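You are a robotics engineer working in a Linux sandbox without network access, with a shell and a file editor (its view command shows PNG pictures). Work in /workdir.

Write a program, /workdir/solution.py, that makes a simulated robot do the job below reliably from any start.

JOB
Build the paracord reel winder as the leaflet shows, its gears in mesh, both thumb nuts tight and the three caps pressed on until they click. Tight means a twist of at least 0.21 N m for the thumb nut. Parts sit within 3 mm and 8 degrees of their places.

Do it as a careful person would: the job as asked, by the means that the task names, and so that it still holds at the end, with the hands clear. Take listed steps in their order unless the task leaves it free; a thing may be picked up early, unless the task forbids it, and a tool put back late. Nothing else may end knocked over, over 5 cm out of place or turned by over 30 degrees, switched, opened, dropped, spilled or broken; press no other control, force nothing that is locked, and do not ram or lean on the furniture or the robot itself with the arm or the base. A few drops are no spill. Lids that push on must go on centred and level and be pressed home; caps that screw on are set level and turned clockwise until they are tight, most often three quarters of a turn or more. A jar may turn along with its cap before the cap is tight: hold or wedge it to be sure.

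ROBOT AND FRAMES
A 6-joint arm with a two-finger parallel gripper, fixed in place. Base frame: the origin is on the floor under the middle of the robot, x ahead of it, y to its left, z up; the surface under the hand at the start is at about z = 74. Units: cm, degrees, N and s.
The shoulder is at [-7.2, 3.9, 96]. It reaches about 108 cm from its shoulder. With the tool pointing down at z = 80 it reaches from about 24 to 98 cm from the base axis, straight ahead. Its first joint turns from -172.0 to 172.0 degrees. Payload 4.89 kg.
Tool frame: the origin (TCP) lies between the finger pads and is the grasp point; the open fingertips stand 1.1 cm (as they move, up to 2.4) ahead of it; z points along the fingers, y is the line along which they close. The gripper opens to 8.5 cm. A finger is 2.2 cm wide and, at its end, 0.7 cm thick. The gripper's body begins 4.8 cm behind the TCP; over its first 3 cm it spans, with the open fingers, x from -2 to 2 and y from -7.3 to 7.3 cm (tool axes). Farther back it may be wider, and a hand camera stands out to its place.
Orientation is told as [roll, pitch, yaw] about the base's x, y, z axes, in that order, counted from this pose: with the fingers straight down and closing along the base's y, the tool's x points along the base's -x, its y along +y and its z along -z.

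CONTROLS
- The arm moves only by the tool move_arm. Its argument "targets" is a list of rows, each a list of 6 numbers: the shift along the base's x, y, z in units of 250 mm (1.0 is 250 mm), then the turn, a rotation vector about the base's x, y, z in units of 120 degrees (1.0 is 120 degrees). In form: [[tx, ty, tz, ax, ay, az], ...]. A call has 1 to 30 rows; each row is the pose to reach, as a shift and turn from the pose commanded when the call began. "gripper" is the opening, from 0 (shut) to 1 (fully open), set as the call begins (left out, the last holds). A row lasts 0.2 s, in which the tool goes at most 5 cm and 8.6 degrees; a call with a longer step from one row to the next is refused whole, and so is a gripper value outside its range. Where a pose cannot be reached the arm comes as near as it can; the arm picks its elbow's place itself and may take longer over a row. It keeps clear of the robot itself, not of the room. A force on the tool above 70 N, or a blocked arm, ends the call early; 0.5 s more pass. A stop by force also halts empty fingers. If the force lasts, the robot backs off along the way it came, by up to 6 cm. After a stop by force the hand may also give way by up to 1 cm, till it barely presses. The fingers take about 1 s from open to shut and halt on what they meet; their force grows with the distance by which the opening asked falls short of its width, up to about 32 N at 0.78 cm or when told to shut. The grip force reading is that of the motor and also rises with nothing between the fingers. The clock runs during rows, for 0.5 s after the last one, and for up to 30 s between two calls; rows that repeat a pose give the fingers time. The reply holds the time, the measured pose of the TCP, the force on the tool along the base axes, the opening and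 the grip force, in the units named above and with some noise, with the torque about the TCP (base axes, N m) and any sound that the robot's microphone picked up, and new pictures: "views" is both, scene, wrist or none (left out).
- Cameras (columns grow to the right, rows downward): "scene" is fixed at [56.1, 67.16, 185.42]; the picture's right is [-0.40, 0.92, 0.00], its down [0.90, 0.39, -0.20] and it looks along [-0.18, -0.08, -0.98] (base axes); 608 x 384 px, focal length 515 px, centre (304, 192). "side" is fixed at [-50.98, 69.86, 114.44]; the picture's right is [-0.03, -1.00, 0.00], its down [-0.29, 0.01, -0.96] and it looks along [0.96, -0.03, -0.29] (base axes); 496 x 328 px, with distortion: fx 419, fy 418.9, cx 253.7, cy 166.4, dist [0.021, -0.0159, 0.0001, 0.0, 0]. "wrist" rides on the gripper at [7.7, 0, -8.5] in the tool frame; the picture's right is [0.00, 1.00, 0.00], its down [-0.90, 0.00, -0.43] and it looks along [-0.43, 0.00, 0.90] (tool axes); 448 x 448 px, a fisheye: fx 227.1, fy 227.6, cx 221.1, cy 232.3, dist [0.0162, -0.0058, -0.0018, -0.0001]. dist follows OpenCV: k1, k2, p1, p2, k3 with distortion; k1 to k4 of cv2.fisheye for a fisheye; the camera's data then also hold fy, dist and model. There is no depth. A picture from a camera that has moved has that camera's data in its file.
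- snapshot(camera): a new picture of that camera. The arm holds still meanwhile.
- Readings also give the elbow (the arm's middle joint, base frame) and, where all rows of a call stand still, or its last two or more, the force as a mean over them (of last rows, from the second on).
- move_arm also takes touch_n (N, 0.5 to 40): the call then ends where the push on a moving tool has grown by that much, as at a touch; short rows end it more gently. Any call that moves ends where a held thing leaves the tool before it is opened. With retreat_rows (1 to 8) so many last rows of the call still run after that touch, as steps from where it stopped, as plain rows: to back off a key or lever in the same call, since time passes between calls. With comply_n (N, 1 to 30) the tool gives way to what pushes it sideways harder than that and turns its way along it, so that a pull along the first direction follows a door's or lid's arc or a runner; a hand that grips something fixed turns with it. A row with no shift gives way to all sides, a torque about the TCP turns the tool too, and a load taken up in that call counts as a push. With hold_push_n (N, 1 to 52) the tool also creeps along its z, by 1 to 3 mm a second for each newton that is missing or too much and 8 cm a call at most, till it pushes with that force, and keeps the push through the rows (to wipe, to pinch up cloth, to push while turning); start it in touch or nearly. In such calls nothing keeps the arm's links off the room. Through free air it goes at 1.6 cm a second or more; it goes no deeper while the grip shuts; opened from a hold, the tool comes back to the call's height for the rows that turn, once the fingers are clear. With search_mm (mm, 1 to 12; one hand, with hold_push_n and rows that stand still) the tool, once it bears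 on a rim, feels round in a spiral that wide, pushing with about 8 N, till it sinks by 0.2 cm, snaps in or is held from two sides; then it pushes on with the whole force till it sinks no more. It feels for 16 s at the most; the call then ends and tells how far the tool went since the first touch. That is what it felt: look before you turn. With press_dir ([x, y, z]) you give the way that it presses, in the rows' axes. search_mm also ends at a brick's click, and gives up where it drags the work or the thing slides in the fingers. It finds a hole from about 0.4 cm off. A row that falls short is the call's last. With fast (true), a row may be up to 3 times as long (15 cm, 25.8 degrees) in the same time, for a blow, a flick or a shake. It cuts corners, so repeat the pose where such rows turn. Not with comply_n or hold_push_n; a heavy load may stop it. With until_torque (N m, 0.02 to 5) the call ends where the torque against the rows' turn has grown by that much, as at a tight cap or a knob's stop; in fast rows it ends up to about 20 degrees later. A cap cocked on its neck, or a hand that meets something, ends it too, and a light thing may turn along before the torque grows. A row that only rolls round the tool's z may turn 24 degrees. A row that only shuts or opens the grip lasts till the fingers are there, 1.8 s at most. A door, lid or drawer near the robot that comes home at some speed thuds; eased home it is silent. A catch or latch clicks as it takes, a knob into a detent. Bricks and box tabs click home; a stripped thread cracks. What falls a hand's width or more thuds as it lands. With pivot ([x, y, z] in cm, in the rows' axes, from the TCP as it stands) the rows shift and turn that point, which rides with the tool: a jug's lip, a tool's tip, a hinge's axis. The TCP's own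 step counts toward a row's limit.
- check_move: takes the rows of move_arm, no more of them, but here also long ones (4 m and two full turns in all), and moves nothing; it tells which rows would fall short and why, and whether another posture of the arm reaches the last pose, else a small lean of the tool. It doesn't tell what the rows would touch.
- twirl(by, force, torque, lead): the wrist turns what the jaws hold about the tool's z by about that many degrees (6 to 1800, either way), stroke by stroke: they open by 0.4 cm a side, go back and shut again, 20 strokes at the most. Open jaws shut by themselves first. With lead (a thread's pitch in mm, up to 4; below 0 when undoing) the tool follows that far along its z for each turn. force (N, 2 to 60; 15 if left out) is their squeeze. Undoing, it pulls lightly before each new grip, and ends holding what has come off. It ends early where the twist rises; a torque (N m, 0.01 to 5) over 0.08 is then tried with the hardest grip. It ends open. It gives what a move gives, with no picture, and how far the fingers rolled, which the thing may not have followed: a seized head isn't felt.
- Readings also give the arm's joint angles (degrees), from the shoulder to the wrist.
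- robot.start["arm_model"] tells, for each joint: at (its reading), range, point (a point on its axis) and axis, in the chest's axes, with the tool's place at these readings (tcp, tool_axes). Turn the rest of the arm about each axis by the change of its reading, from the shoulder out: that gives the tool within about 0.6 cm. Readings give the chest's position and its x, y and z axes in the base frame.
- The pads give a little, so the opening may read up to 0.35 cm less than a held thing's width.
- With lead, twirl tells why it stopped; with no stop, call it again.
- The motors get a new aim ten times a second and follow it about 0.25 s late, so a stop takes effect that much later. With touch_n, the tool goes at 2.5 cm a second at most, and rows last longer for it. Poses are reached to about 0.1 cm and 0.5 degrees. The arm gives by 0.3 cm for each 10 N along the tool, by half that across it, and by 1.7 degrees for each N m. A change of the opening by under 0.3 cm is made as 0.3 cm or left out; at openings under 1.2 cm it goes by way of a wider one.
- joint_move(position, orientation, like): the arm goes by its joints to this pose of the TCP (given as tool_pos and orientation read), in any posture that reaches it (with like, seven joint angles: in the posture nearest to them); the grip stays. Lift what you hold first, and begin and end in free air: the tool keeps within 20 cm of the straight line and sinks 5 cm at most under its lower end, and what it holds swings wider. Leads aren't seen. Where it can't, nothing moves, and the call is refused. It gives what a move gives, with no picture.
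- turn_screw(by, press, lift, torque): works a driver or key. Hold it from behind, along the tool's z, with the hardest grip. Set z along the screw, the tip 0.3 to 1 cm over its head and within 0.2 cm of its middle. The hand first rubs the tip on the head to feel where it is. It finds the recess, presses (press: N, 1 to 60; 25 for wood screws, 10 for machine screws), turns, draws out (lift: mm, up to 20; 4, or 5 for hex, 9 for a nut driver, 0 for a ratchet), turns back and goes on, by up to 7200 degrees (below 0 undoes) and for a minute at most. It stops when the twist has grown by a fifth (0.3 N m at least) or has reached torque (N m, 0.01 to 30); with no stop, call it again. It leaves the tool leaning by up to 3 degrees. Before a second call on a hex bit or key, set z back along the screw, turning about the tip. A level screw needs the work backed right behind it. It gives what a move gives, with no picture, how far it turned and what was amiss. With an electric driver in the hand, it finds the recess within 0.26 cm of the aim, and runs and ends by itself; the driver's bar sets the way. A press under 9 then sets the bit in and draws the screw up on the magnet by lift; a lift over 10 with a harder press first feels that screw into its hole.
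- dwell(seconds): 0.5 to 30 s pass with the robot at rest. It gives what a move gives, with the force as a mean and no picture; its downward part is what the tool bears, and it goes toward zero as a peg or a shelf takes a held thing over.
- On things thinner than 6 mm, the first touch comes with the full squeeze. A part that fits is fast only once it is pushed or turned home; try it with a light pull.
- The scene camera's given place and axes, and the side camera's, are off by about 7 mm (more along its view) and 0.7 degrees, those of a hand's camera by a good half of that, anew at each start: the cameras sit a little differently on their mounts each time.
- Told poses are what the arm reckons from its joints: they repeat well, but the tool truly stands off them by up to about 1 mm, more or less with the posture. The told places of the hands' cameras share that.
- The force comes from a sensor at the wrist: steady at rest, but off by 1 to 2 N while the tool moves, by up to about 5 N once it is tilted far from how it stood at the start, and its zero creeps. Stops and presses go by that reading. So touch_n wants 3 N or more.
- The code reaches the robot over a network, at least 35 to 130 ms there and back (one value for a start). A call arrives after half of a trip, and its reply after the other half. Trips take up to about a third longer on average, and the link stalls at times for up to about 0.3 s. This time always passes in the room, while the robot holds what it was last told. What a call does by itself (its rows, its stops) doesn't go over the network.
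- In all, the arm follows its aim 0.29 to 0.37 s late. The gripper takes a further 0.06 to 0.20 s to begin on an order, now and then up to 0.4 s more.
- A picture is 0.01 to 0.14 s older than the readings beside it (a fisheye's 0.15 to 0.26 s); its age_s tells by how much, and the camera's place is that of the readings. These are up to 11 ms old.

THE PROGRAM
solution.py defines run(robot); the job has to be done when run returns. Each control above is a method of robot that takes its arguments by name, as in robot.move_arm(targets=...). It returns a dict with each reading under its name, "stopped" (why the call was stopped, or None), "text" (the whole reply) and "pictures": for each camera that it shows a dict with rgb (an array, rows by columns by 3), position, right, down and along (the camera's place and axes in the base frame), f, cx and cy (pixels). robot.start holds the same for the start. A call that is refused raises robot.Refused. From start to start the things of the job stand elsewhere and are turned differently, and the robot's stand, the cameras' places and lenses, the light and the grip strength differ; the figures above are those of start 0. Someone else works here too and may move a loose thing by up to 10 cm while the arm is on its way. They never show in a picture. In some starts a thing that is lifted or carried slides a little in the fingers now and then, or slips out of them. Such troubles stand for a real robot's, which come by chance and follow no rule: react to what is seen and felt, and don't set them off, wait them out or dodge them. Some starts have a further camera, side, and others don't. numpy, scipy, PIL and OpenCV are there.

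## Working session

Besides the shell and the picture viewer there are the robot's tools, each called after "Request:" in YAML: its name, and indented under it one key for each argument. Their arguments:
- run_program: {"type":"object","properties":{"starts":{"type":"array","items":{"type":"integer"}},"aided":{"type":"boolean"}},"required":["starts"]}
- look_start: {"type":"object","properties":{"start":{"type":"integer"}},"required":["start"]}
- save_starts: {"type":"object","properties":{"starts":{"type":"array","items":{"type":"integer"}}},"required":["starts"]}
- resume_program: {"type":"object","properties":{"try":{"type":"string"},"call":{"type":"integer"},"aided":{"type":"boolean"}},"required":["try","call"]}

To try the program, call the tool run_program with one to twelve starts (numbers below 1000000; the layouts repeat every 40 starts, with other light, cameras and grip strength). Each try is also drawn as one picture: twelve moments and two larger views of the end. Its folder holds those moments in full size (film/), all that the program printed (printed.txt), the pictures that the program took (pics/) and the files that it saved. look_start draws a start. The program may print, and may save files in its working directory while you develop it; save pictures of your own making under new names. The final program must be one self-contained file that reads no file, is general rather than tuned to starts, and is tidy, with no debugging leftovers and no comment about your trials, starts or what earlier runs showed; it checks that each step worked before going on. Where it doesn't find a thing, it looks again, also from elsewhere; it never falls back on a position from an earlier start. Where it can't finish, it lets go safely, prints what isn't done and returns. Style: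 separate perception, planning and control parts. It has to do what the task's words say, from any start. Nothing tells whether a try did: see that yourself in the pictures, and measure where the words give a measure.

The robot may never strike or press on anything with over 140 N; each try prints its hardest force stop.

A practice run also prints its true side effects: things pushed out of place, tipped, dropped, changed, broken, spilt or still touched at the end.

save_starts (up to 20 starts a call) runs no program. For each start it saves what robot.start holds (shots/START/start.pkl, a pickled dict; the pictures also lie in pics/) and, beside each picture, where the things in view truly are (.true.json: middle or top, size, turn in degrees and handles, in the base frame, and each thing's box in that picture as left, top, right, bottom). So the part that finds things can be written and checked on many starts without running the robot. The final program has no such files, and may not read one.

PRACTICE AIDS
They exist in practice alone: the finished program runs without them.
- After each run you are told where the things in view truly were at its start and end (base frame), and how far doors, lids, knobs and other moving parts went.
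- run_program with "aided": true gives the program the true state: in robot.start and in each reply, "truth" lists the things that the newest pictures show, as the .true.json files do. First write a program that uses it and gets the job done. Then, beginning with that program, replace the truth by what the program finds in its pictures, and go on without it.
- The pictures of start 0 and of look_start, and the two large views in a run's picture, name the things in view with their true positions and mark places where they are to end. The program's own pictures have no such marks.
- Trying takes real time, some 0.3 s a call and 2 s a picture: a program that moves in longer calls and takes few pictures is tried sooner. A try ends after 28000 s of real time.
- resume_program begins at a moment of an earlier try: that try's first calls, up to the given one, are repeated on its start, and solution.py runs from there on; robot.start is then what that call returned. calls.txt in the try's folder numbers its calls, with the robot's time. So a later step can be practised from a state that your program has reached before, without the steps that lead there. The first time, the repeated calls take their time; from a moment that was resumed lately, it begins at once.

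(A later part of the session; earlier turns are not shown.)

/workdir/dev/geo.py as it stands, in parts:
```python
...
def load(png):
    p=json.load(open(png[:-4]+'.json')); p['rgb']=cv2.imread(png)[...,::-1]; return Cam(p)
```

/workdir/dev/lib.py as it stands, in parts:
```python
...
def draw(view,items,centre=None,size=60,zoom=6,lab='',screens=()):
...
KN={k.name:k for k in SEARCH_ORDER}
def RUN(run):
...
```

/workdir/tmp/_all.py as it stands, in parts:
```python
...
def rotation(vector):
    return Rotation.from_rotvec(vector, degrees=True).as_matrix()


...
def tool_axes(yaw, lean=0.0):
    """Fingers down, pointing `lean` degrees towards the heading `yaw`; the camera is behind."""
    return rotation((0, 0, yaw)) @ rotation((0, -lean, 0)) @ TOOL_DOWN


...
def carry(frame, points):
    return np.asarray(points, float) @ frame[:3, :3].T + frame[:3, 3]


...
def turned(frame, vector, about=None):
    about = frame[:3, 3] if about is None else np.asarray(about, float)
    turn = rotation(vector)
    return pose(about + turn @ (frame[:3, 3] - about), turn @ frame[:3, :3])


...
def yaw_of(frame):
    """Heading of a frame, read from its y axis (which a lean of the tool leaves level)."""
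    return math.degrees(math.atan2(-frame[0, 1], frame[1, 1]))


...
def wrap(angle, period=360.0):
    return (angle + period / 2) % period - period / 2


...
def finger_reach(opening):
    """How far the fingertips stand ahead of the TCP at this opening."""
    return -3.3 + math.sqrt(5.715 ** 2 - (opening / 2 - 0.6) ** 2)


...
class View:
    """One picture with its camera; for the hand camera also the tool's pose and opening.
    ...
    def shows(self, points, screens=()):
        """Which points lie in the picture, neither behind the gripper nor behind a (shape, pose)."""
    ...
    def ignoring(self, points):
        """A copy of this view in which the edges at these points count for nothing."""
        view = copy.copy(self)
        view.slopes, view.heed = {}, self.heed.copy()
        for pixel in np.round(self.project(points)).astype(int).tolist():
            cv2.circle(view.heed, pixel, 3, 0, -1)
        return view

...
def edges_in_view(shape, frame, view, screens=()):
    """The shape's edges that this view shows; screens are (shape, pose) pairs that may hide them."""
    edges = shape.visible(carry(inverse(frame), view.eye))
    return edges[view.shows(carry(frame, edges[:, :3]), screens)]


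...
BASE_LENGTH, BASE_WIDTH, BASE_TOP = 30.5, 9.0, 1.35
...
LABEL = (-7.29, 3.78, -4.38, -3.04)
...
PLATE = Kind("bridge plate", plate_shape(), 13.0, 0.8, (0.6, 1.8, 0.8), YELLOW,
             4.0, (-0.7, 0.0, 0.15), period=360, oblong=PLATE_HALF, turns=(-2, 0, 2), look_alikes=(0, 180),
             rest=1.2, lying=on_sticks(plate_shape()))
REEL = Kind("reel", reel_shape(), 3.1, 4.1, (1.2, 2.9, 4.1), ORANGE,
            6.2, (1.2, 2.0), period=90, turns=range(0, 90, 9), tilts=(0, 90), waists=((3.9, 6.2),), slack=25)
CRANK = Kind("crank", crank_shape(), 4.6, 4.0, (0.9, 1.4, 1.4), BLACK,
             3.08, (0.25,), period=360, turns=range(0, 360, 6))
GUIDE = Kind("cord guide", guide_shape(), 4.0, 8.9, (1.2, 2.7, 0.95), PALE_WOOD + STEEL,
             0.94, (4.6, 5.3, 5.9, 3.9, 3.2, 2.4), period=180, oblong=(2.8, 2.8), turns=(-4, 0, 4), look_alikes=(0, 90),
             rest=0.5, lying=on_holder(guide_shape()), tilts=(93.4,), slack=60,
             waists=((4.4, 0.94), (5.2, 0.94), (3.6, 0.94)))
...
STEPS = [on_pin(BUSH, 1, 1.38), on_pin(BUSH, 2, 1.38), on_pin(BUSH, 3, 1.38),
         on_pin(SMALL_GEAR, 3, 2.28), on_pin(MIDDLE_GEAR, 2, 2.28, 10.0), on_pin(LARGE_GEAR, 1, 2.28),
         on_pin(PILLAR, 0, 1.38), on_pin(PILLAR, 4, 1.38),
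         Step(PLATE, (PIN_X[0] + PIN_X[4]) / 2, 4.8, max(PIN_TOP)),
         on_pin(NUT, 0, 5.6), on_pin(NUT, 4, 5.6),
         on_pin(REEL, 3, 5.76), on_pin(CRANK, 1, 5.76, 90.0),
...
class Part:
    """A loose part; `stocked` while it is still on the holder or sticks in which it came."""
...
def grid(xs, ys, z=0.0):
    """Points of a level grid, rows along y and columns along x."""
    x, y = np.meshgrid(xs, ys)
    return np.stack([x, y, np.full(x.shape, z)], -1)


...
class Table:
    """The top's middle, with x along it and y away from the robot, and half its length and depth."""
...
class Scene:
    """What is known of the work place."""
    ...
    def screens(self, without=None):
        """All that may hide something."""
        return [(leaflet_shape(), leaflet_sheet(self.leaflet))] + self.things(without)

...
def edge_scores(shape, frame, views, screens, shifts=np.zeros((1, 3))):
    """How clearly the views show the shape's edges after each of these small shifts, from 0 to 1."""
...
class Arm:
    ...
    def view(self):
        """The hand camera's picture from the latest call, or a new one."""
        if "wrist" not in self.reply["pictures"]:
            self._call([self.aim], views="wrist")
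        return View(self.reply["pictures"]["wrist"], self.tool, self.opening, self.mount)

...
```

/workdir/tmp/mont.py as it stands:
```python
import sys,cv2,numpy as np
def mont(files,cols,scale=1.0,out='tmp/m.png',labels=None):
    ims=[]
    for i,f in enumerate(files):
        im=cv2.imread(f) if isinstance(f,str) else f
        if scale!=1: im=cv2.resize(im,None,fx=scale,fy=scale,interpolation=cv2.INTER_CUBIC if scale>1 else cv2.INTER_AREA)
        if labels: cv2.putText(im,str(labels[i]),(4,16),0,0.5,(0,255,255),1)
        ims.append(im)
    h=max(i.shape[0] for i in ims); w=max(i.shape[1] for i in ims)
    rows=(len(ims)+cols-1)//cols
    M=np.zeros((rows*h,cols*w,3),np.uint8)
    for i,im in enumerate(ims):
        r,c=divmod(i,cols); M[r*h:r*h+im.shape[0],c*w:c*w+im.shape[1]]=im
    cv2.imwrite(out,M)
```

```bash
cd /workdir && cat dev/dbg.py dev/lib.py dev/lg.sh dev/sub.py; ls; ls tries 2>/dev/null | tail -20
```

```text
import pickle, time, traceback
np.set_printoptions(precision=2,suppress=True,linewidth=200)
LOG=open('log.txt','w'); REC=[]; STATE={}
def log(*a): print(*a,file=LOG,flush=True)
def short(r):
    if isinstance(r,np.ndarray) and r.shape==(4,4): return '%s/%.1f'%(r[:3,3],yaw_of(r))
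    if isinstance(r,float): return '%.2f'%r
    if isinstance(r,(tuple,list)): return '('+','.join(short(x) for x in r[:4])+')'
    if isinstance(r,Part): return r.kind.name+short(r.frame)
    if isinstance(r,Kind): return r.name
    if isinstance(r,Step): return '%s@%.1f'%(r.kind.name,r.x)
    if isinstance(r,Transfer): return 'T[c%.1f lean%.0f yaw%.0f o%.1f]'%(r.cost,lean_of(r.grasp),yaw_of(r.grasp),r.opening)
    if isinstance(r,(View,Scene,Shape)): return '_'
    return str(r)
def spy(owner,name,args=True):
    f=owner[name] if isinstance(owner,dict) else getattr(owner,name)
    def g(*a,**k):
        b=STATE.get('b'); shown=a if isinstance(owner,dict) else a[1:]
        try: r=f(*a,**k)
        except Trouble as e: log('  !',name,e); raise
        A=b.arm; extra=''
        if not isinstance(owner,dict):
            extra='t%.0f #%d F%.1f w%.2f %s'%(A.reply['time_s'],STATE.get('n',0),A.push,A.opening,'S' if A.stopped else '')
            if b.part: extra+=' foot%s'%carry(inverse(b.scene.base),b.foot())
        log('  ',name,short(shown) if args else '','->',short(r),extra); return r
    if isinstance(owner,dict): owner[name]=g
    else: setattr(owner,name,g)
for n in ('sink','give_way','feel_round','wiggle'): spy(Arm,n)
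for n in [n for n,f in vars(Builder).items() if callable(f) and n[0]!='_' and n not in('go','look_at','foot','look_over_table','review','locate_base')]: spy(Builder,n,n in('fit','search'))
for n in ('fit_held','refit_base'): spy(globals(),n,False)
_init=Builder.__init__
def init(s,r): STATE['b']=s; _init(s,r)
Builder.__init__=init
_view=Arm.view
def view(s):
    v=_view(s); b=STATE['b']; sc=b.scene
    REC.append(dict(pic=dict(s.reply['pictures']['wrist']),tool=s.tool,opening=s.opening,mount=s.mount,truth=s.reply.get('truth'),caller=traceback.extract_stack()[-2].name,n=STATE.get('n',0),
        held=b.held,part=b.part and b.part.kind.name,table=(sc.table.frame,sc.table.half),leaflet=sc.leaflet,base=sc.base,loose=[(p.kind.name,p.frame) for p in sc.loose],built=[(STEPS.index(k),f) for k,f in sc.built.items()],rests=[(s.drums,s.blocks,f) for s,f in sc.rests]))
    if b.part and s.reply.get('truth'):
        k=b.part.kind; fr=s.tool@b.held; c=carry(fr,(-1.53*(k is CRANK),0,k.height/2))
        T=[t for t in s.reply['truth'] if k.name in t['name']]
        if T:
            t=min(T,key=lambda t:np.linalg.norm(t['centre']-c)); log('    truth-held',(t['centre']-c)@tool_axes(yaw_of(s.tool)),'%.0f'%wrap(t['yaw']-yaw_of(fr),k.period or 1),t.get('size'),t.get('tilt',''))
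    return v
Arm.view=view
class Count:
    def __init__(s,r): s.r=r; s.start=r.start; s.Refused=r.Refused
    def __getattr__(s,n):
        def f(**k):
            STATE['n']=STATE.get('n',0)+1; r=getattr(s.r,n)(**k)
            if r.get('heard'): log('   heard',r['heard'],'#%d'%STATE['n'])
            if r.get('stopped') and 'as much as was asked' not in r['stopped']: log('   STOP',r['stopped'][:150],'#%d'%STATE['n'])
            if r.get('grip_force',0)>15 and 'gf' not in STATE: STATE['gf']=r['grip_force']
            if r.get('stops so far')!=STATE.get('stops') and 'tool_pos' in r: STATE['stops']=r.get('stops so far'); log('   STOPS',STATE['stops'],r.get('hardest press of base, trunk or arm so far'))
            return r
        return f
_run=run
def run(robot):
    t0=time.time()
    try: _run(Count(robot))
    except Exception: log(traceback.format_exc()); print(traceback.format_exc().splitlines()[-1][:200])
    b=STATE['b']; print('grip',STATE.get('gf'),'built',len(b.scene.built) if b.scene else None,'sim %.0f real %.0f calls %d'%(b.arm.reply['time_s'],time.time()-t0,STATE['n']))
    pickle.dump(REC,open('rec.pkl','wb'))
import glob,json,pickle,sys,os
sys.path.insert(0,'/workdir/tmp')
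from mont import mont
_src=''.join(open(f).read()+'\n\n' for f in sorted(glob.glob('/workdir/src/*.py')))
open('/workdir/tmp/_all.py','w').write(_src)
exec(compile(_src,'/workdir/tmp/_all.py','exec'))
np.set_printoptions(precision=3,suppress=True,linewidth=160)
CAM_IN_TOOL=pose([7.687,0,-8.4],np.array([[0,1,0],[-0.9028,0,-0.4301],[-0.4301,0,0.9028]]).T)
def V(png,mount=np.zeros(6),opening=8.5):
    p=json.load(open(png[:-4]+'.json')); p['rgb']=cv2.imread(png)[...,::-1]
    v=View(p,None,opening,mount)
    if 'wrist' in png: v.tool=v.told@inverse(CAM_IN_TOOL)
    return v
def draw(view,items,centre=None,size=60,zoom=6,lab='',screens=()):
    c=view.project(np.array(centre,float)) if centre is not None else view.centre
    x0,y0=c[0]-size,c[1]-size
    M=np.array([[zoom,0,-x0*zoom],[0,zoom,-y0*zoom]])
    im=cv2.warpAffine(np.ascontiguousarray(view.rgb[...,::-1]),M,(int(2*size*zoom),)*2,flags=cv2.INTER_CUBIC)
    im=(255*(im/255.)**0.7).astype(np.uint8)
    for shape,fr in items:
        e=edges_in_view(shape,fr,view,screens)
        if len(e)==0: continue
        for p in view.project(carry(fr,e[:,:3])):
            cv2.circle(im,(int((p[0]-x0)*zoom*4),int((p[1]-y0)*zoom*4)),4,(0,255,0),-1,cv2.LINE_AA,2)
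    cv2.putText(im,lab,(4,14),0,0.45,(0,255,255))
    return im
def REC(run):
    "-> scene view, truth dict list, [(tag, View)]"
    sc,tr,rec=pickle.load(open(f'/workdir/runs/{run}/rec.pkl','rb'))
    T={}
    for l in [tr]+[r[4] or [] for r in rec]:
        for t in l: T[(t['name'],tuple(t['centre']))]=t
    return View(sc),list(T.values()),[(r[0],View(r[1],r[2],r[3])) for r in rec]
def SITE(run):
    "calibrated survey: table, leaflet, base, views, truth"
    sc,T,vs=REC(run); W=[v for _,v in vs]; f=f'/workdir/runs/{run}/site.pkl'
    if not os.path.exists(f):
        table=find_table([sc],sc.on_level(sc.centre,74)); L=find_leaflet(W[:2],table); scr=[(leaflet_shape(),leaflet_sheet(L))]
        m,B,_=calibrate(W[10:],find_base(W[:10],table,scr))
        for v in W: v.remount(m)
        table=refine_table(table,W[:10]); pickle.dump((table.frame,table.half,L,B,m),open(f,'wb'))
    fr,h,L,B,m=pickle.load(open(f,'rb'))
    for v in W: v.remount(m)
    return Table(fr,h),L,B,W,T
NAMES={'shaft bush':BUSH,'large gear':LARGE_GEAR,'middle gear':MIDDLE_GEAR,'small gear':SMALL_GEAR,'pillar':PILLAR,'bridge plate':PLATE,'crank':CRANK,'winder reel':REEL,'cord guide':GUIDE,'shaft cap':CAP,'thumb nut':NUT,'winder base':BASE}
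def true_part(t):
    k=NAMES[t['name']]; fr=upright(*t['centre'][:2],74+k.rest,t['yaw'])
    return Part(k,fr@upright(1.53,0,0) if k is CRANK else fr,True)
KN={k.name:k for k in SEARCH_ORDER}
def RUN(run):
    "-> list of (record, View, Scene) of a job run"
    out=[]
    for r in pickle.load(open(f'/workdir/runs/{run}/rec.pkl','rb')):
        sc=Scene(Table(*r['table'])); sc.leaflet=r['leaflet']; sc.base=r['base']; sc.loose=[Part(KN[n],f) for n,f in r['loose']]; sc.built={STEPS[i]:f for i,f in r['built']}
        for p in sc.loose: p.stocked=not p.fallen and abs(p.frame[2,3]-74-p.kind.rest)<0.25
        for d,b,f in r.get('rests',()): s=Shape(); s.drums=d; s.blocks=b; sc.rests.append((s,f))
        out.append((r,View(r['pic'],r['tool'],r['opening'],r['mount']),sc))
    return out
def TRUTH(run):
    "true parts at the start, from the aided records (first sighting of each)"
    T=[]
    for r in pickle.load(open(f'/workdir/runs/{run}/rec.pkl','rb')):
        if r['caller']!='look_at': break
        for t in r['truth'] or []:
            if t['name'] in NAMES and not any(u['name']==t['name'] and gap(u['centre'],t['centre'])<1 for u in T): T.append(t)
    return [true_part(t) for t in T]
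def SURVEY(run):
    "-> calibrated survey views, empty scene, parts found in the run"
    R=RUN(run); n=next(i for i,(r,_,_) in enumerate(R) if r['loose']); W=[v for _,v,_ in R[:n]]
    for v in W: v.remount(R[n][0]['mount'])
    sc=R[n][2]; found=sc.loose; sc.loose=[]; return W,sc,found
#!/bin/bash
# lg.sh RUN [from-pattern]: short log
f=$(ls -d /workdir/runs/$1*|head -1)/log.txt
grep -v "^   \(choose\|let_go\|lower\|hover\|aim_at\|refit_base\) \|^    \|^  File\|^Traceback" $f | cut -c1-${W:-150} | sed -n "/${2:-.}/,\$p"
def sub(f,*pairs):
    f='/workdir/'+f; s=open(f).read()
    for a,b in zip(pairs[::2],pairs[1::2]):
        assert s.count(a)>=1,(f,a)
        s=s.replace(a,b)
    open(f,'w').write(s)
def between(f,a,b,new):
    f='/workdir/'+f; s=open(f).read(); i=s.index(a); j=s.index(b,i+1) if b else len(s)
    open(f,'w').write(s[:i]+new+s[j:])
bak
build.sh
dev
pics
runs
shots
solution.py
src
start0
tmp
```

```bash
cd /workdir && ls runs | tr '\n' ' '; W=170 dev/lg.sh 022_start11 | head -150 2>/dev/null || true
```

```text
003_start6 004_start0 005_start0 006_start0 007_start0 008_start0 009_start0 010_start0 011_start0 012_start0 013_start0 014_start0 015_start12 015_start19 015_start2 015_start24 015_start3 015_start30 016_start2 017_start2 018_start2 019_start2 020_start2 021_start1 021_start2 021_start3 021_start4 022_start10 022_start11 022_start4 022_start5 022_start6 022_start7 022_start8 022_start9 023_start41 023_start43 023_start48 023_start50    survey  -> None t76 #33 F0.0 w8.50 
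   fit_held  -> ([-0.07  0.01  2.64]/-0.1,0.75) 
   take  -> None t102 #39 F0.1 w1.76  foot[-21.92 -17.52   2.  ]
   fit_held  -> ([-0.05  0.04  2.64]/-0.1,0.71) 
   sink (7.29,10.00) -> True t119 #44 F4.4 w1.76  foot[-7.37  0.03  1.45]
   confirm  -> ([-0.05  0.01  0.  ],0.97,0.64) t124 #47 F-0.8 w2.81 
   fit (bush@-7.4) -> None t124 #47 F-0.8 w2.81 
   search (small gear,[22.51 62.71 74.  ],(_)) -> None t131 #49 F0.0 w3.82 
   fit_held  -> ([-0.03 -0.06  2.6 ]/89.9,0.79) 
   take  -> None t142 #55 F-0.3 w1.76  foot[-38.76 -13.2    2.02]
   fit_held  -> ([ 0.03 -0.07  2.6 ]/89.9,0.65) 
   sink (5.95,10.00) -> True t159 #60 F4.0 w1.76  foot[-1.59  0.02  1.43]
   confirm  -> ([-0.04 -0.03 -0.  ],0.98,0.60) t164 #63 F-0.4 w2.81 
   fit (bush@-1.6) -> None t164 #63 F-0.4 w2.81 
   fit_held  -> ([-0.01 -0.02  2.58]/10.1,0.74) 
   take  -> None t177 #69 F-0.2 w1.76  foot[-15.48  -9.87   2.07]
   fit_held  -> ([ 0.02 -0.05  2.58]/10.1,0.75) 
   sink (7.18,10.00) -> True t193 #74 F1.9 w1.76  foot[ 3.01 -0.03  4.01]
   confirm  -> ([-0.02 -0.04  0.  ],0.93,0.59) t196 #76 F0.6 w2.77 
   fit (bush@3.0) -> None t196 #76 F0.6 w2.77 
   fit_held  -> ([ 0.   -0.03  4.2 ]/-0.3,0.85) 
   take  -> None t210 #82 F-0.5 w2.09  foot[-27.49  -6.19   2.03]
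   fit_held  -> ([ 0.02 -0.03  4.2 ]/-3.9,0.62) 
   sink (8.98,10.00) -> True t229 #87 F2.8 w2.09  foot[3.01 0.03 2.28]
   confirm  -> ([ 0.01 -0.07  2.93],0.71,0.43) t233 #89 F-0.4 w3.10 
   fit (small gear@3.0) -> None t233 #89 F-0.4 w3.10 
   fit_held  -> ([-0.03 -0.02  3.63]/0.0,0.89) 
   take  -> None t248 #95 F-0.8 w2.09  foot[-36.88   9.49   2.01]
   fit_held  -> ([-0.   -0.03  3.63]/0.1,0.83) 
   sink (4.98,10.00) -> True t263 #99 F3.6 w2.09  foot[-1.57  0.    2.3 ]
   confirm  -> ([ 0.02 -0.01  0.04],0.87,0.65) t268 #102 F1.0 w3.10 
   fit (middle gear@-1.6) -> None t268 #102 F1.0 w3.10 
   fit_held  -> ([-1.02 -0.01  3.84]/-131.6,0.81) 
   take  -> None t283 #108 F-0.5 w2.09  foot[-34.91  19.01   1.93]
   fit_held  -> ([-1.02 -0.03  3.84]/-131.7,0.93) 
   sink (6.40,10.00) -> True t299 #113 F4.9 w2.09  foot[-7.37 -0.03  2.31]
   confirm  -> ([-0.01 -0.02 -0.21],0.82,0.55) t304 #116 F0.7 w3.10 
   fit (large gear@-7.4) -> None t304 #116 F0.7 w3.10 
   fit_held  -> ([-0.03 -0.04  3.43]/109.9,0.69) 
   take  -> None t321 #123 F-0.2 w1.80  foot[-26.36 -21.69   1.97]
   fit_held  -> ([-0.   -0.03  3.43]/109.9,0.71) 
   sink (5.93,10.00) -> True t336 #128 F5.0 w1.80  foot[-12.97   0.04   1.4 ]
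   confirm  -> ([-0.03  0.06  0.  ],0.64,0.53) t341 #131 F-0.2 w2.77 
   fit (pillar@-12.9) -> None t341 #131 F-0.2 w2.77 
   fit_held  -> ([ 0.06 -0.05  3.42]/-0.2,0.66) 
   take  -> None t355 #137 F-0.9 w1.76  foot[-29.15  -0.84   1.99]
   fit_held  -> ([ 0.02 -0.05  3.42]/-0.2,0.78) 
   sink (5.85,10.00) -> True t372 #142 F4.3 w1.76  foot[9.43 0.01 1.4 ]
   confirm  -> ([-0.03  0.04  0.  ],0.54,0.51) t377 #145 F0.2 w2.77 
   fit (pillar@9.4) -> None t377 #145 F0.2 w2.77 
   fit_held  -> ([ 0.03 -0.01  1.61]/0.3,0.81) 
   take  -> None t389 #151 F-0.7 w4.00  foot[ -3.55 -16.19   3.17]
   fit_held  -> ([ 0.06 -0.02  1.61]/0.3,0.76) 
   sink (6.43,10.00) -> False t404 #156 F11.5 w4.00 S foot[-1.76  0.02  5.23]
   wiggle ([45.6  55.65 79.23],1.50) -> None t411 #157 F3.7 w4.00  foot[-1.81  0.06  4.84]
   sink (0.12,10.00) -> True t412 #158 F4.6 w4.00  foot[-1.79  0.03  4.78]
   confirm  -> ([0.   0.06 0.12],0.99,0.83) t417 #161 F0.7 w5.04 
   sink (2.35,15.00,0.15) -> False t425 #164 F15.7 w0.00 S
   press  -> -0.01 t427 #165 F-0.3 w0.00 
   sink (2.35,15.00,0.15) -> True t437 #168 F12.6 w0.00 
   press  -> -0.01 t438 #169 F-0.1 w0.00 
   seat_plate  -> None t438 #169 F-0.1 w0.00 
   fit (bridge plate@-1.8) -> None t438 #169 F-0.1 w0.00 
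   fit_held  -> ([-0.36 -0.01  2.85]/130.5,0.75) 
   take  -> None t452 #175 F-0.9 w2.77  foot[32.22 -3.82  1.99]
   fit_held  -> ([-0.38  0.02  2.85]/130.5,0.40) 
   sink (0.95,10.00) -> False t464 #179 F1.6 w2.77 S foot[-12.97  -0.02   6.4 ]
   confirm  -> ([-0.2   0.15  0.  ],0.85,0.65) t467 #181 F0.5 w3.74 
   sink (2.00,10.00,0.40) -> True t478 #185 F0.7 w3.74 
   STOP stopped in row 4: the torque grew by the amount asked; the commanded pose is now the measured one #235
   STOP stopped in row 4: the torque grew by the amount asked; the commanded pose is now the measured one #237
   sink (2.14,8.00,0.15) -> False t612 #242 F1.6 w0.00 S
   press  -> -0.01 t614 #243 F0.2 w0.00 
   screw_down  -> None t614 #243 F0.2 w0.00 
   fit (thumb nut@-12.9) -> None t614 #243 F0.2 w0.00 
   fit_held  -> ([-0.4  -0.01  2.85]/100.0,0.70) 
   take  -> None t629 #249 F-0.8 w2.77  foot[29.6  11.56  1.92]
   fit_held  -> ([-0.41  0.    2.85]/100.0,0.70) 
   sink (0.97,10.00) -> False t638 #253 F0.9 w2.77 S foot[ 9.46 -0.02  6.31]
   confirm  -> ([-0.06 -0.04  0.  ],0.52,0.44) t642 #255 F1.0 w3.74 
   sink (2.00,10.00,0.40) -> True t653 #259 F-0.6 w3.74 
   STOP stopped in row 4: the torque grew by the amount asked; the commanded pose is now the measured one #309
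   STOP stopped in row 8: the torque grew by the amount asked; the commanded pose is now the measured one #311
   sink (2.14,8.00,0.15) -> False t786 #316 F-0.7 w0.00 S
   press  -> -0.02 t788 #317 F-0.1 w0.00 
   screw_down  -> None t788 #317 F-0.1 w0.00 
   fit (thumb nut@9.4) -> None t788 #317 F-0.1 w0.00 
   fit_held  -> ([ 0.44 -0.05  3.19]/-130.1,0.89) 
   take  -> None t802 #323 F-1.4 w6.05  foot[ 34.87 -19.19   1.94]
   fit_held  -> ([ 0.47 -0.02  3.19]/-124.5,0.86) 
   sink (5.49,10.00) -> True t817 #327 F2.5 w6.05  foot[3.02 0.01 5.81]
   confirm  -> ([-0.02 -0.03 -1.49],0.78,0.73) t821 #329 F0.6 w7.24 
   fit (reel@3.0) -> None t821 #329 F0.6 w7.24 
   fit_held  -> ([-0.05 -0.05  2.58]/-21.1,0.55) 
   take  -> None t833 #335 F-0.4 w3.10  foot[-0.71  7.96  1.99]
   fit_held  -> ([-0.02 -0.02  2.58]/-20.9,0.68) 
   sink (2.96,10.00) -> True t845 #339 F3.7 w3.10  foot[-7.38  0.04  5.79]
   confirm  -> ([-0.02 -0.   -0.14],0.69,0.64) t849 #342 F-0.6 w4.03 
   fit (crank@-7.4) -> None t849 #342 F-0.6 w4.03 
   fit_held  -> ([-0.04 -0.01  2.6 ]/-0.0,0.53) 
   take  -> None t863 #348 F-0.7 w2.41  foot[ 18.18 -11.16   2.06]
   fit_held  -> ([ 0.   -0.01  2.6 ]/-0.0,0.57) 
   sink (1.04,10.00) -> True t874 #352 F0.4 w2.41  foot[-7.31  0.01  7.52]
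   heard snap #353
   sink (0.80,16.00,0.10) -> False t876 #353 F0.1 w2.41 S foot[-7.27 -0.04  7.4 ]
   confirm  -> ([-0.02 -0.11  0.  ],0.60,0.51) t879 #355 F-0.5 w3.38 
   fit (cap@-7.4) -> None t879 #355 F-0.5 w3.38 
   fit_held  -> ([ 0.01 -0.03  2.64]/69.8,0.54) 
   take  -> None t892 #361 F-0.1 w2.41  foot[-1.67 -8.65  1.98]
   fit_held  -> ([-0.02 -0.02  2.64]/69.8,0.52) 
   sink (1.04,10.00) -> False t902 #365 F11.6 w2.41 S foot[-1.68  0.02  6.7 ]
   heard snap #366
   give_way () -> None t904 #366 F5.1 w2.41  foot[-1.77  0.01  6.04]
   sink (-0.04,10.00) -> True t905 #367 F6.8 w2.41  foot[-1.76  0.01  6.03]
   confirm  -> ([-0.06  0.05  0.  ],0.91,0.77) t910 #370 F-0.0 w3.35 
   fit (cap@-1.6) -> None t910 #370 F-0.0 w3.35 
   fit_held  -> ([-0.06 -0.01  2.63]/29.9,0.53) 
   take  -> None t923 #376 F-0.3 w2.41  foot[ 9.16 -7.78  1.95]
   fit_held  -> ([-0.07 -0.02  2.63]/29.9,0.53) 
   sink (1.04,10.00) -> True t932 #380 F0.8 w2.41  foot[ 3.07  0.03 10.13]
   heard snap #381
   sink (0.80,16.00,0.10) -> False t934 #381 F0.1 w2.41 S foot[ 3.11  0.05 10.  ]
   confirm  -> ([ 0.01 -0.05  0.  ],0.68,0.76) t938 #383 F-0.7 w3.38 
   fit (cap@3.0) -> None t938 #383 F-0.7 w3.38 
  ! take the fingers did not close on the cord guide
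  ! fit the fingers did not close on the cord guide
   recover  -> None t955 #390 F-1.0 w2.95 
   fit_held  -> ([-0.04 -0.05  8.35]/-100.0,0.71) 
   take  -> None t974 #397 F0.2 w0.97  foot[21.9  -2.75  2.43]
   fit_held  -> ([-0.03 -0.04  8.35]/-100.0,0.70) 
   sink (1.40,10.00) -> True t983 #401 F2.5 w0.97  foot[13.4  -0.04  0.34]
   confirm  -> ([-0.09  0.    1.1 ],0.84,0.42) t987 #403 F-0.2 w2.02 
   fit (cord guide@13.4) -> None t987 #403 F-0.2 w2.02 
```

```bash
cd /workdir && cat dev/slides.py; export OMP_NUM_THREADS=1; python3 - <<'E'
exec(open('dev/lib.py').read())
R=RUN('022_start9')
for r,v,sc in R[-12:]:
    print(r['caller'],r['n'],r['part'],None if r['held'] is None else r['held'][:3,3], [t for t in (r['truth'] or []) if 'crank' in t['name']])
E
```

```text
import sys,re,glob
for f in sorted(sum((glob.glob(f'/workdir/runs/{a}*/log.txt') for a in sys.argv[1:]),[])):
    L=open(f).read().splitlines(); name=''; out=[]
    for i,l in enumerate(L):
        m=re.match(r'\s+choose .*?\],([a-z ]+)\[',l)
        if m: name=m[1]
        m=re.match(r'\s+truth-held \[(.*?)\] (\S+) .*\] (\S*)',l)
        if m:
            v=[float(x) for x in m[1].split()]
            if max(map(abs,v))>0.17 or (abs(float(m[2]))>2.5) or (m[3] and abs(float(m[3]))>1): out.append((name,v,m[2],m[3]))
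    print(f.split('/')[-2],out)
aim_at 243 None [ 0.011 -0.012  2.66 ] [{'name': 'crank', 'centre': [67.3, 40.2, 76.0], 'size': [6.2, 3.1, 4.0], 'yaw': 140.0, 'tilt': 0, 'foot_top_z': [74.0, 78.0]}]
take 246 None [ 0.011 -0.012  2.66 ] [{'name': 'crank', 'centre': [67.3, 40.2, 76.0], 'size': [6.2, 3.1, 4.0], 'yaw': 140.0, 'tilt': 0, 'foot_top_z': [74.0, 78.0]}]
hover 248 thumb nut [ 0.997 -0.065  2.875] [{'name': 'crank', 'centre': [67.3, 40.2, 76.0], 'size': [6.2, 3.1, 4.0], 'yaw': 140.0, 'tilt': 0, 'foot_top_z': [74.0, 78.0]}]
confirm 254 None [0.884 0.013 2.971] [{'name': 'crank', 'centre': [67.3, 40.2, 76.0], 'size': [6.2, 3.1, 4.0], 'yaw': 140.0, 'tilt': 0, 'foot_top_z': [74.0, 78.0]}]
aim_at 317 None [0.884 0.013 2.971] [{'name': 'crank', 'centre': [67.3, 40.2, 76.0], 'size': [6.2, 3.1, 4.0], 'yaw': 140.0, 'tilt': 0, 'foot_top_z': [74.0, 78.0]}]
take 320 None [0.884 0.013 2.971] [{'name': 'crank', 'centre': [67.3, 40.2, 76.0], 'size': [6.2, 3.1, 4.0], 'yaw': 140.0, 'tilt': 0, 'foot_top_z': [74.0, 78.0]}]
hover 322 reel [-0.025 -0.019  3.08 ] [{'name': 'crank', 'centre': [67.3, 40.2, 76.0], 'size': [6.2, 3.1, 4.0], 'yaw': 140.0, 'tilt': 0, 'foot_top_z': [74.0, 78.0]}]
confirm 327 None [-0.027 -0.025  3.08 ] [{'name': 'crank', 'centre': [67.3, 40.2, 76.0], 'size': [6.2, 3.1, 4.0], 'yaw': 140.0, 'tilt': 0, 'foot_top_z': [74.0, 78.0]}]
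aim_at 329 None [-0.027 -0.025  3.08 ] [{'name': 'crank', 'centre': [67.3, 40.2, 76.0], 'size': [6.2, 3.1, 4.0], 'yaw': 140.0, 'tilt': 0, 'foot_top_z': [74.0, 78.0]}]
take 332 None [-0.027 -0.025  3.08 ] [{'name': 'crank', 'centre': [67.3, 40.2, 76.0], 'size': [6.2, 3.1, 4.0], 'yaw': 140.0, 'tilt': 0, 'foot_top_z': [74.0, 78.0]}]
hover 334 crank [-0.058  0.018  2.59 ] [{'name': 'crank', 'centre': [56.9, 61.4, 84.5], 'size': [6.2, 3.1, 4.0], 'yaw': 50.0, 'tilt': 20, 'foot_top_z': [81.5, 87.4]}]
recover 346 crank [-0.322  0.047  2.59 ] [{'name': 'crank', 'centre': [56.9, 61.3, 81.9], 'size': [6.2, 3.1, 4.0], 'yaw': 50.0, 'tilt': 12, 'foot_top_z': [79.3, 84.4]}]
```

```bash
cd /workdir && cat > tmp/h1.py <<'E'
exec(open('dev/lib.py').read())
D=[]
for run in sorted(glob.glob('runs/02[12]_*')):
    run=run[5:]
    try: R=RUN(run)
    except Exception as e: print(run,e); continue
    for i,(r,v,sc) in enumerate(R):
        if r['caller']=='hover' and R[i-1][0]['caller']=='take':
            k=KN[r['part']]
            def tr(r,v,held):
                fr=v.tool@held; c=carry(fr,(-1.53*(k is CRANK),0,k.height/2))
                T=[t for t in r['truth'] or [] if k.name in t['name'] or (k is REEL and 'reel' in t['name'])]
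                if not T: return None
                t=min(T,key=lambda t:np.linalg.norm(t['centre']-c)); return ((t['centre']-c)@tool_axes(yaw_of(v.tool)),wrap(t['yaw']-yaw_of(fr),k.period or 1),t.get('tilt'))
            D.append(dict(run=run,kind=k.name,held=r['held'],take=R[i-1][0],hover=r,t0=tr(R[i-1][0],R[i-1][1],r['held']),t1=tr(r,v,r['held']),i=i))
print(len(D))
for d in D:
    if d['t0'] and d['t1']:
        dv=d['t1'][0]-d['t0'][0]; dy=wrap(d['t1'][1]-d['t0'][1],KN[d['kind']].period or 1)*bool(KN[d['kind']].period)
        if np.abs(dv).max()>0.2 or abs(dy)>1.6 or d['t1'][2]: print(d['run'],d['i'],d['kind'],d['t0'][0].round(2),dv.round(2),round(dy,1),d['t1'][2])
import collections
for k in KN:
    a=[(*d['t1'][0],d['t1'][1]) for d in D if d['kind']==k and d['t1']]
    if a: print(k,len(a),np.median(a,0).round(2),np.std(a,0).round(2))
for d in D: d['take']['truth']=d['hover']['truth']=None
pickle.dump(D,open('tmp/held.pkl','wb'))
E
OMP_NUM_THREADS=1 python3 tmp/h1.py
```

```text
164
021_start1 24 bush [ 0.01 -0.04 -0.04] [-0.04  0.03 -0.01] 0.0 1
022_start11 31 small gear [ 0.06 -0.01 -0.05] [ 0.03  0.06 -0.01] 7.2 0
022_start11 63 reel [ 0.09  0.06 -0.05] [ 0.03 -0.06  0.08] -7.1 0
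022_start5 26 bush [ 0.13 -0.04 -0.03] [-0.04  0.02  0.03] -0.0 3
022_start6 46 pillar [ 0.01 -0.09  0.  ] [ 0.02  0.05 -0.03] 0.0 1
022_start7 66 crank [0.23 0.17 0.  ] [-0.26 -0.27 -0.01] 0.1 0
022_start8 50 pillar [-0.02  0.04  0.  ] [ 0.05 -0.02 -0.14] 0.0 1
022_start9 66 crank [ 0.09 -0.07  0.  ] [0.33 0.11 1.23] 0.1 20
bridge plate 11 [ 0.03 -0.   -0.01  0.11] [0.04 0.04 0.03 0.32]
large gear 11 [ 0.05 -0.   -0.01  0.25] [0.07 0.04 0.03 0.31]
small gear 11 [0.07 0.04 0.01 0.11] [0.04 0.06 0.03 2.2 ]
middle gear 11 [ 0.05  0.   -0.01  0.12] [0.06 0.03 0.04 0.33]
reel 9 [ 0.09 -0.    0.01  0.4 ] [0.04 0.07 0.02 2.21]
crank 8 [ 0.11  0.    0.01 -0.09] [0.13 0.06 0.4  0.41]
cord guide 6 [ 0.03 -0.01 -0.06  0.06] [0.09 0.07 0.03 2.49]
cap 20 [ 0.1  0.  -0.  -0. ] [0.07 0.04 0.03 0.32]
pillar 22 [ 0.03 -0.   -0.    0.  ] [0.05 0.06 0.04 0.28]
bush 35 [ 0.02 -0.    0.    0.  ] [0.06 0.06 0.03 0.25]
```

```bash
cd /workdir && cat > tmp/h2.py <<'E'
exec(open('dev/lib.py').read())
import time
D=pickle.load(open('tmp/held.pkl','rb'))
def scene_of(r):
    sc=Scene(Table(*r['table'])); sc.leaflet=r['leaflet']; sc.base=r['base']; sc.loose=[Part(KN[n],f) for n,f in r['loose']]; sc.built={STEPS[i]:f for i,f in r['built']}
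    return sc
def known_edges(view, scene, screens=()):
    label = grid(np.arange(LABEL[0], LABEL[1], 0.3), np.arange(LABEL[2], LABEL[3], 0.3), BASE_TOP).reshape(-1, 3)
    points = np.vstack([carry(scene.base, label)] + [carry(frame, edges_in_view(shape, frame, view)[:, :3]) for shape, frame in scene.screens()])
    return points[view.shows(points, screens)]
def table(kind,held,view,scene,mask):
    frame=view.tool@held
    if mask: view=view.ignoring(known_edges(view,scene,[(kind.shape,frame)]))
    shifts=grid(np.arange(-1.2,1.21,0.06),np.arange(-.12,.13,.06)).reshape(-1,3)
    ws=shifts@rotation((0,0,yaw_of(view.tool))).T
    pad=carry(view.tool,(0,0,finger_reach(view.opening)-0.7))
    out={}
    for spin,pivot in [(s,0) for s in (range(-12,13,2) if kind.period and kind is not PLATE else (0,))]+[(0,p) for p in (-24,-16,-8,8,16,24)]:
        o=turned(turned(frame,spin*frame[:3,2]),pivot*view.tool[:3,1],pad)
        out[spin,pivot]=edge_scores(kind.shape,o,[view],(),ws)
    return out,shifts
for mask in (0,1):
  print('mask',mask); t=time.time()
  for d in D:
    k=KN[d['kind']]; r=d['hover']; v=View(r['pic'],r['tool'],r['opening'],r['mount'])
    out,sh=table(k,d['held'],v,scene_of(r),mask)
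    near=np.abs(sh[:,0])<0.15
    s0=out[0,0][near].max(); far=out[0,0][np.abs(sh[:,0])>0.3].max()
    sp=max((o for o in out if o[1]==0),key=lambda o:out[o][near].max())
    pv=max((o for o in out if abs(o[1])>8),key=lambda o:out[o].max())
    p8=max(out[0,8].max(),out[0,-8].max())
    if far>0.85*s0 or (sp[0] and out[sp][near].max()>s0) or out[pv].max()>0.95*s0 or s0<0.33:
        print(d['run'],d['i'],k.name,'s0 %.2f far %.2f spin %d %.2f p8 %.2f pivot %d %.2f'%(s0,far,sp[0],out[sp][near].max(),p8,pv[1],out[pv].max()))
  print(time.time()-t)
E
OMP_NUM_THREADS=1 python3 tmp/h2.py
```

```text
mask 0
021_start1 18 bush s0 0.45 far 0.41 spin 0 0.45 p8 0.46 pivot 16 0.51
021_start1 21 bush s0 0.39 far 0.36 spin 0 0.39 p8 0.39 pivot -24 0.41
021_start1 24 bush s0 0.38 far 0.38 spin 0 0.38 p8 0.41 pivot -24 0.42
021_start1 51 reel s0 0.71 far 0.33 spin 2 0.71 p8 0.62 pivot -16 0.61
021_start1 57 cap s0 0.38 far 0.30 spin 0 0.38 p8 0.49 pivot -24 0.53
021_start1 63 cap s0 0.37 far 0.38 spin 0 0.37 p8 0.38 pivot -24 0.54
021_start1 66 cord guide s0 0.46 far 0.41 spin -10 0.47 p8 0.46 pivot -16 0.44
021_start2 18 bush s0 0.55 far 0.50 spin 0 0.55 p8 0.58 pivot 16 0.60
021_start2 21 bush s0 0.52 far 0.50 spin 0 0.52 p8 0.51 pivot 16 0.58
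021_start2 24 bush s0 0.52 far 0.51 spin 0 0.52 p8 0.55 pivot 16 0.56
021_start2 27 small gear s0 0.54 far 0.42 spin 2 0.54 p8 0.60 pivot 16 0.55
021_start2 51 reel s0 0.80 far 0.32 spin -2 0.80 p8 0.78 pivot -16 0.75
021_start2 58 cap s0 0.42 far 0.30 spin 0 0.42 p8 0.49 pivot -24 0.57
021_start2 61 cap s0 0.40 far 0.24 spin 0 0.40 p8 0.45 pivot -16 0.43
021_start2 64 cap s0 0.40 far 0.35 spin 0 0.40 p8 0.42 pivot -24 0.55
021_start2 67 cord guide s0 0.59 far 0.51 spin 0 0.59 p8 0.54 pivot -24 0.53
021_start3 18 bush s0 0.55 far 0.53 spin 0 0.55 p8 0.55 pivot 16 0.54
021_start3 21 bush s0 0.49 far 0.43 spin 0 0.49 p8 0.50 pivot 16 0.50
021_start3 24 bush s0 0.56 far 0.42 spin 0 0.56 p8 0.55 pivot 16 0.54
021_start3 57 cap s0 0.44 far 0.27 spin 0 0.44 p8 0.50 pivot -24 0.54
021_start3 60 cap s0 0.43 far 0.34 spin 0 0.43 p8 0.48 pivot -24 0.57
021_start3 63 cap s0 0.47 far 0.41 spin 0 0.47 p8 0.45 pivot -24 0.57
021_start3 66 cord guide s0 0.56 far 0.49 spin 2 0.56 p8 0.50 pivot -24 0.47
021_start4 18 bush s0 0.56 far 0.53 spin 0 0.56 p8 0.54 pivot 16 0.52
021_start4 21 bush s0 0.49 far 0.49 spin 0 0.49 p8 0.51 pivot 16 0.47
022_start10 18 bush s0 0.51 far 0.49 spin 0 0.51 p8 0.53 pivot 16 0.56
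022_start10 26 bush s0 0.49 far 0.47 spin 0 0.49 p8 0.50 pivot -24 0.54
022_start10 30 small gear s0 0.56 far 0.38 spin 2 0.56 p8 0.58 pivot 16 0.55
022_start10 62 reel s0 0.71 far 0.61 spin 0 0.71 p8 0.44 pivot 16 0.37
022_start10 70 cap s0 0.42 far 0.34 spin 0 0.42 p8 0.50 pivot -24 0.58
022_start10 74 cap s0 0.43 far 0.30 spin 0 0.43 p8 0.45 pivot -16 0.44
022_start11 18 bush s0 0.50 far 0.50 spin 0 0.50 p8 0.50 pivot -24 0.53
022_start11 23 bush s0 0.49 far 0.40 spin 0 0.49 p8 0.47 pivot 16 0.52
022_start11 27 bush s0 0.47 far 0.49 spin 0 0.47 p8 0.46 pivot 24 0.48
022_start11 31 small gear s0 0.43 far 0.29 spin 6 0.48 p8 0.43 pivot -16 0.41
022_start11 59 thumb nut s0 0.53 far 0.25 spin 0 0.53 p8 0.51 pivot -16 0.53
022_start11 63 reel s0 0.62 far 0.37 spin -6 0.65 p8 0.50 pivot -16 0.40
022_start11 71 cap s0 0.39 far 0.26 spin 0 0.39 p8 0.49 pivot -16 0.52
022_start11 79 cap s0 0.41 far 0.32 spin 0 0.41 p8 0.49 pivot -24 0.57
022_start11 84 cord guide s0 0.51 far 0.45 spin 6 0.55 p8 0.55 pivot -16 0.51
022_start4 18 bush s0 0.53 far 0.51 spin 0 0.53 p8 0.52 pivot 16 0.52
022_start4 22 bush s0 0.51 far 0.50 spin 0 0.51 p8 0.50 pivot 16 0.48
022_start4 26 bush s0 0.51 far 0.51 spin 0 0.51 p8 0.52 pivot 16 0.50
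022_start5 18 bush s0 0.55 far 0.51 spin 0 0.55 p8 0.54 pivot 16 0.53
022_start5 30 small gear s0 0.56 far 0.39 spin 2 0.57 p8 0.58 pivot 16 0.54
022_start5 46 pillar s0 0.73 far 0.37 spin 0 0.73 p8 0.73 pivot -16 0.82
022_start5 58 thumb nut s0 0.62 far 0.40 spin 0 0.62 p8 0.62 pivot -24 0.64
022_start5 70 cap s0 0.52 far 0.34 spin 0 0.52 p8 0.56 pivot -16 0.61
022_start5 74 cap s0 0.42 far 0.33 spin 0 0.42 p8 0.36 pivot -24 0.44
022_start5 78 cap s0 0.48 far 0.40 spin 0 0.48 p8 0.47 pivot -24 0.59
022_start6 18 bush s0 0.52 far 0.48 spin 0 0.52 p8 0.47 pivot 16 0.45
022_start6 22 bush s0 0.50 far 0.50 spin 0 0.50 p8 0.48 pivot 16 0.49
022_start6 30 small gear s0 0.55 far 0.35 spin -2 0.56 p8 0.51 pivot 16 0.48
022_start7 18 bush s0 0.52 far 0.52 spin 0 0.52 p8 0.52 pivot 16 0.52
022_start7 22 bush s0 0.58 far 0.50 spin 0 0.58 p8 0.54 pivot 16 0.57
022_start7 30 small gear s0 0.57 far 0.35 spin 2 0.58 p8 0.56 pivot 16 0.51
022_start7 70 cap s0 0.40 far 0.29 spin 0 0.40 p8 0.47 pivot -24 0.53
022_start7 74 cap s0 0.71 far 0.45 spin 0 0.71 p8 0.73 pivot -24 0.69
022_start7 78 cap s0 0.41 far 0.31 spin 0 0.41 p8 0.37 pivot -24 0.42
022_start7 82 cord guide s0 0.53 far 0.49 spin -12 0.61 p8 0.56 pivot -16 0.49
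022_start8 18 bush s0 0.51 far 0.48 spin 0 0.51 p8 0.50 pivot 16 0.50
022_start8 22 bush s0 0.41 far 0.39 spin 0 0.41 p8 0.41 pivot -24 0.43
022_start8 34 small gear s0 0.49 far 0.33 spin 0 0.49 p8 0.49 pivot 16 0.47
022_start9 18 bush s0 0.44 far 0.47 spin 0 0.44 p8 0.45 pivot 16 0.44
022_start9 22 bush s0 0.50 far 0.46 spin 0 0.50 p8 0.49 pivot 16 0.46
022_start9 26 bush s0 0.42 far 0.42 spin 0 0.42 p8 0.47 pivot 16 0.46
022_start9 46 pillar s0 0.46 far 0.36 spin 0 0.46 p8 0.50 pivot -24 0.48
022_start9 58 thumb nut s0 0.63 far 0.58 spin 0 0.63 p8 0.48 pivot -16 0.42
022_start9 66 crank s0 0.25 far 0.39 spin -4 0.28 p8 0.51 pivot -16 0.55
13.398576498031616
mask 1
021_start1 18 bush s0 0.44 far 0.40 spin 0 0.44 p8 0.46 pivot 16 0.51
021_start1 21 bush s0 0.38 far 0.35 spin 0 0.38 p8 0.39 pivot -24 0.41
021_start1 24 bush s0 0.37 far 0.36 spin 0 0.37 p8 0.41 pivot -24 0.41
021_start1 57 cap s0 0.34 far 0.29 spin 0 0.34 p8 0.46 pivot -24 0.53
021_start1 60 cap s0 0.23 far 0.14 spin 0 0.23 p8 0.27 pivot -24 0.25
021_start1 63 cap s0 0.36 far 0.37 spin 0 0.36 p8 0.36 pivot -24 0.51
021_start1 66 cord guide s0 0.44 far 0.40 spin -10 0.45 p8 0.44 pivot -16 0.42
021_start2 18 bush s0 0.55 far 0.49 spin 0 0.55 p8 0.58 pivot 16 0.60
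021_start2 21 bush s0 0.52 far 0.49 spin 0 0.52 p8 0.50 pivot 16 0.58
021_start2 24 bush s0 0.52 far 0.50 spin 0 0.52 p8 0.55 pivot 16 0.56
021_start2 27 small gear s0 0.54 far 0.42 spin 2 0.54 p8 0.60 pivot 16 0.54
021_start2 58 cap s0 0.42 far 0.28 spin 0 0.42 p8 0.47 pivot -24 0.57
021_start2 61 cap s0 0.27 far 0.14 spin 0 0.27 p8 0.29 pivot -16 0.29
021_start2 64 cap s0 0.39 far 0.33 spin 0 0.39 p8 0.37 pivot -24 0.53
021_start2 67 cord guide s0 0.59 far 0.51 spin 0 0.59 p8 0.54 pivot -24 0.53
021_start3 18 bush s0 0.55 far 0.52 spin 0 0.55 p8 0.55 pivot 16 0.54
021_start3 21 bush s0 0.48 far 0.43 spin 0 0.48 p8 0.49 pivot 16 0.49
021_start3 24 bush s0 0.55 far 0.40 spin 0 0.55 p8 0.53 pivot 16 0.54
021_start3 57 cap s0 0.43 far 0.27 spin 0 0.43 p8 0.48 pivot -24 0.54
021_start3 60 cap s0 0.39 far 0.28 spin 0 0.39 p8 0.46 pivot -24 0.56
021_start3 63 cap s0 0.44 far 0.37 spin 0 0.44 p8 0.43 pivot -24 0.53
021_start3 66 cord guide s0 0.55 far 0.48 spin 2 0.56 p8 0.50 pivot -24 0.47
021_start4 18 bush s0 0.56 far 0.53 spin 0 0.56 p8 0.54 pivot 16 0.52
021_start4 21 bush s0 0.49 far 0.48 spin 0 0.49 p8 0.51 pivot 16 0.47
022_start10 18 bush s0 0.50 far 0.47 spin 0 0.50 p8 0.52 pivot 16 0.54
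022_start10 26 bush s0 0.49 far 0.47 spin 0 0.49 p8 0.50 pivot -24 0.54
022_start10 30 small gear s0 0.56 far 0.38 spin 2 0.56 p8 0.58 pivot 16 0.54
022_start10 70 cap s0 0.40 far 0.28 spin 0 0.40 p8 0.47 pivot -24 0.56
022_start10 74 cap s0 0.31 far 0.26 spin 0 0.31 p8 0.35 pivot -16 0.33
022_start11 18 bush s0 0.49 far 0.49 spin 0 0.49 p8 0.50 pivot -24 0.53
022_start11 23 bush s0 0.48 far 0.40 spin 0 0.48 p8 0.47 pivot 16 0.52
022_start11 27 bush s0 0.46 far 0.48 spin 0 0.46 p8 0.45 pivot 24 0.48
022_start11 31 small gear s0 0.43 far 0.26 spin 6 0.48 p8 0.43 pivot -16 0.41
022_start11 59 thumb nut s0 0.50 far 0.23 spin 0 0.50 p8 0.49 pivot -16 0.50
022_start11 63 reel s0 0.61 far 0.34 spin -6 0.64 p8 0.50 pivot -16 0.40
022_start11 71 cap s0 0.36 far 0.23 spin 0 0.36 p8 0.45 pivot -24 0.51
022_start11 75 cap s0 0.28 far 0.17 spin 0 0.28 p8 0.30 pivot -16 0.27
022_start11 79 cap s0 0.41 far 0.26 spin 0 0.41 p8 0.48 pivot -24 0.57
022_start11 84 cord guide s0 0.49 far 0.43 spin 6 0.53 p8 0.55 pivot -16 0.51
022_start4 18 bush s0 0.53 far 0.51 spin 0 0.53 p8 0.52 pivot 16 0.52
022_start4 22 bush s0 0.51 far 0.50 spin 0 0.51 p8 0.50 pivot 16 0.48
022_start4 26 bush s0 0.51 far 0.50 spin 0 0.51 p8 0.52 pivot 16 0.50
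022_start5 18 bush s0 0.55 far 0.51 spin 0 0.55 p8 0.54 pivot 16 0.53
022_start5 30 small gear s0 0.56 far 0.39 spin 2 0.57 p8 0.58 pivot 16 0.53
022_start5 46 pillar s0 0.69 far 0.35 spin 0 0.69 p8 0.70 pivot -16 0.75
022_start5 58 thumb nut s0 0.59 far 0.27 spin 0 0.59 p8 0.58 pivot -24 0.61
022_start5 70 cap s0 0.47 far 0.30 spin 0 0.47 p8 0.53 pivot -16 0.59
022_start5 74 cap s0 0.40 far 0.24 spin 0 0.40 p8 0.35 pivot -24 0.39
022_start5 78 cap s0 0.48 far 0.40 spin 0 0.48 p8 0.47 pivot -24 0.58
022_start6 18 bush s0 0.52 far 0.48 spin 0 0.52 p8 0.47 pivot 16 0.45
022_start6 22 bush s0 0.49 far 0.46 spin 0 0.49 p8 0.47 pivot 16 0.48
022_start6 30 small gear s0 0.55 far 0.35 spin -2 0.56 p8 0.51 pivot 16 0.47
022_start7 18 bush s0 0.52 far 0.52 spin 0 0.52 p8 0.52 pivot 16 0.52
022_start7 22 bush s0 0.58 far 0.50 spin 0 0.58 p8 0.54 pivot 16 0.57
022_start7 30 small gear s0 0.57 far 0.35 spin 2 0.58 p8 0.56 pivot 16 0.50
022_start7 70 cap s0 0.39 far 0.27 spin 0 0.39 p8 0.46 pivot -24 0.52
022_start7 78 cap s0 0.40 far 0.31 spin 0 0.40 p8 0.36 pivot -24 0.40
022_start7 82 cord guide s0 0.50 far 0.43 spin -12 0.57 p8 0.52 pivot -16 0.44
022_start8 18 bush s0 0.51 far 0.47 spin 0 0.51 p8 0.50 pivot 16 0.50
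022_start8 22 bush s0 0.41 far 0.38 spin 0 0.41 p8 0.40 pivot -24 0.42
022_start8 34 small gear s0 0.49 far 0.31 spin 0 0.49 p8 0.49 pivot 16 0.47
022_start9 18 bush s0 0.42 far 0.47 spin 0 0.42 p8 0.44 pivot 16 0.44
022_start9 22 bush s0 0.48 far 0.45 spin 0 0.48 p8 0.47 pivot 16 0.45
022_start9 26 bush s0 0.40 far 0.39 spin 0 0.40 p8 0.45 pivot 16 0.45
022_start9 46 pillar s0 0.46 far 0.36 spin 0 0.46 p8 0.50 pivot -24 0.48
022_start9 58 thumb nut s0 0.63 far 0.58 spin 0 0.63 p8 0.48 pivot -16 0.42
022_start9 62 reel s0 0.67 far 0.26 spin -2 0.67 p8 0.49 pivot -16 0.44
022_start9 66 crank s0 0.23 far 0.36 spin -6 0.27 p8 0.47 pivot -16 0.51
12.406049251556396
```

```bash
cd /workdir && cat > tmp/h3.py <<'E'
exec(open('dev/lib.py').read())
D=pickle.load(open('tmp/held.pkl','rb'))
ims=[]
sel=[('022_start9',18),('022_start11',31),('022_start11',71),('022_start9',66),('022_start7',82),('022_start11',63),('022_start9',58),('022_start9',46)]
for run,i in sel:
    d=[d for d in D if d['run']==run and d['i']==i][0]; k=KN[d['kind']]
    for key in ('take','hover'):
        r=d[key]; v=View(r['pic'],r['tool'],r['opening'],r['mount']); fr=v.tool@d['held']
        big=k.radius>2 or k is GUIDE
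        ims.append(draw(v,[(k.shape,fr)] if key=='take' else [],carry(fr,(0,0,k.height/2)),size=75 if big else 37.5,zoom=2 if big else 4,lab=k.name+' '+key))
cv2.imwrite('tmp/o.png',np.vstack([np.hstack(ims[i:i+4]) for i in range(0,16,4)]))
E
OMP_NUM_THREADS=1 python3 tmp/h3.py
```

```text
(no output)
```

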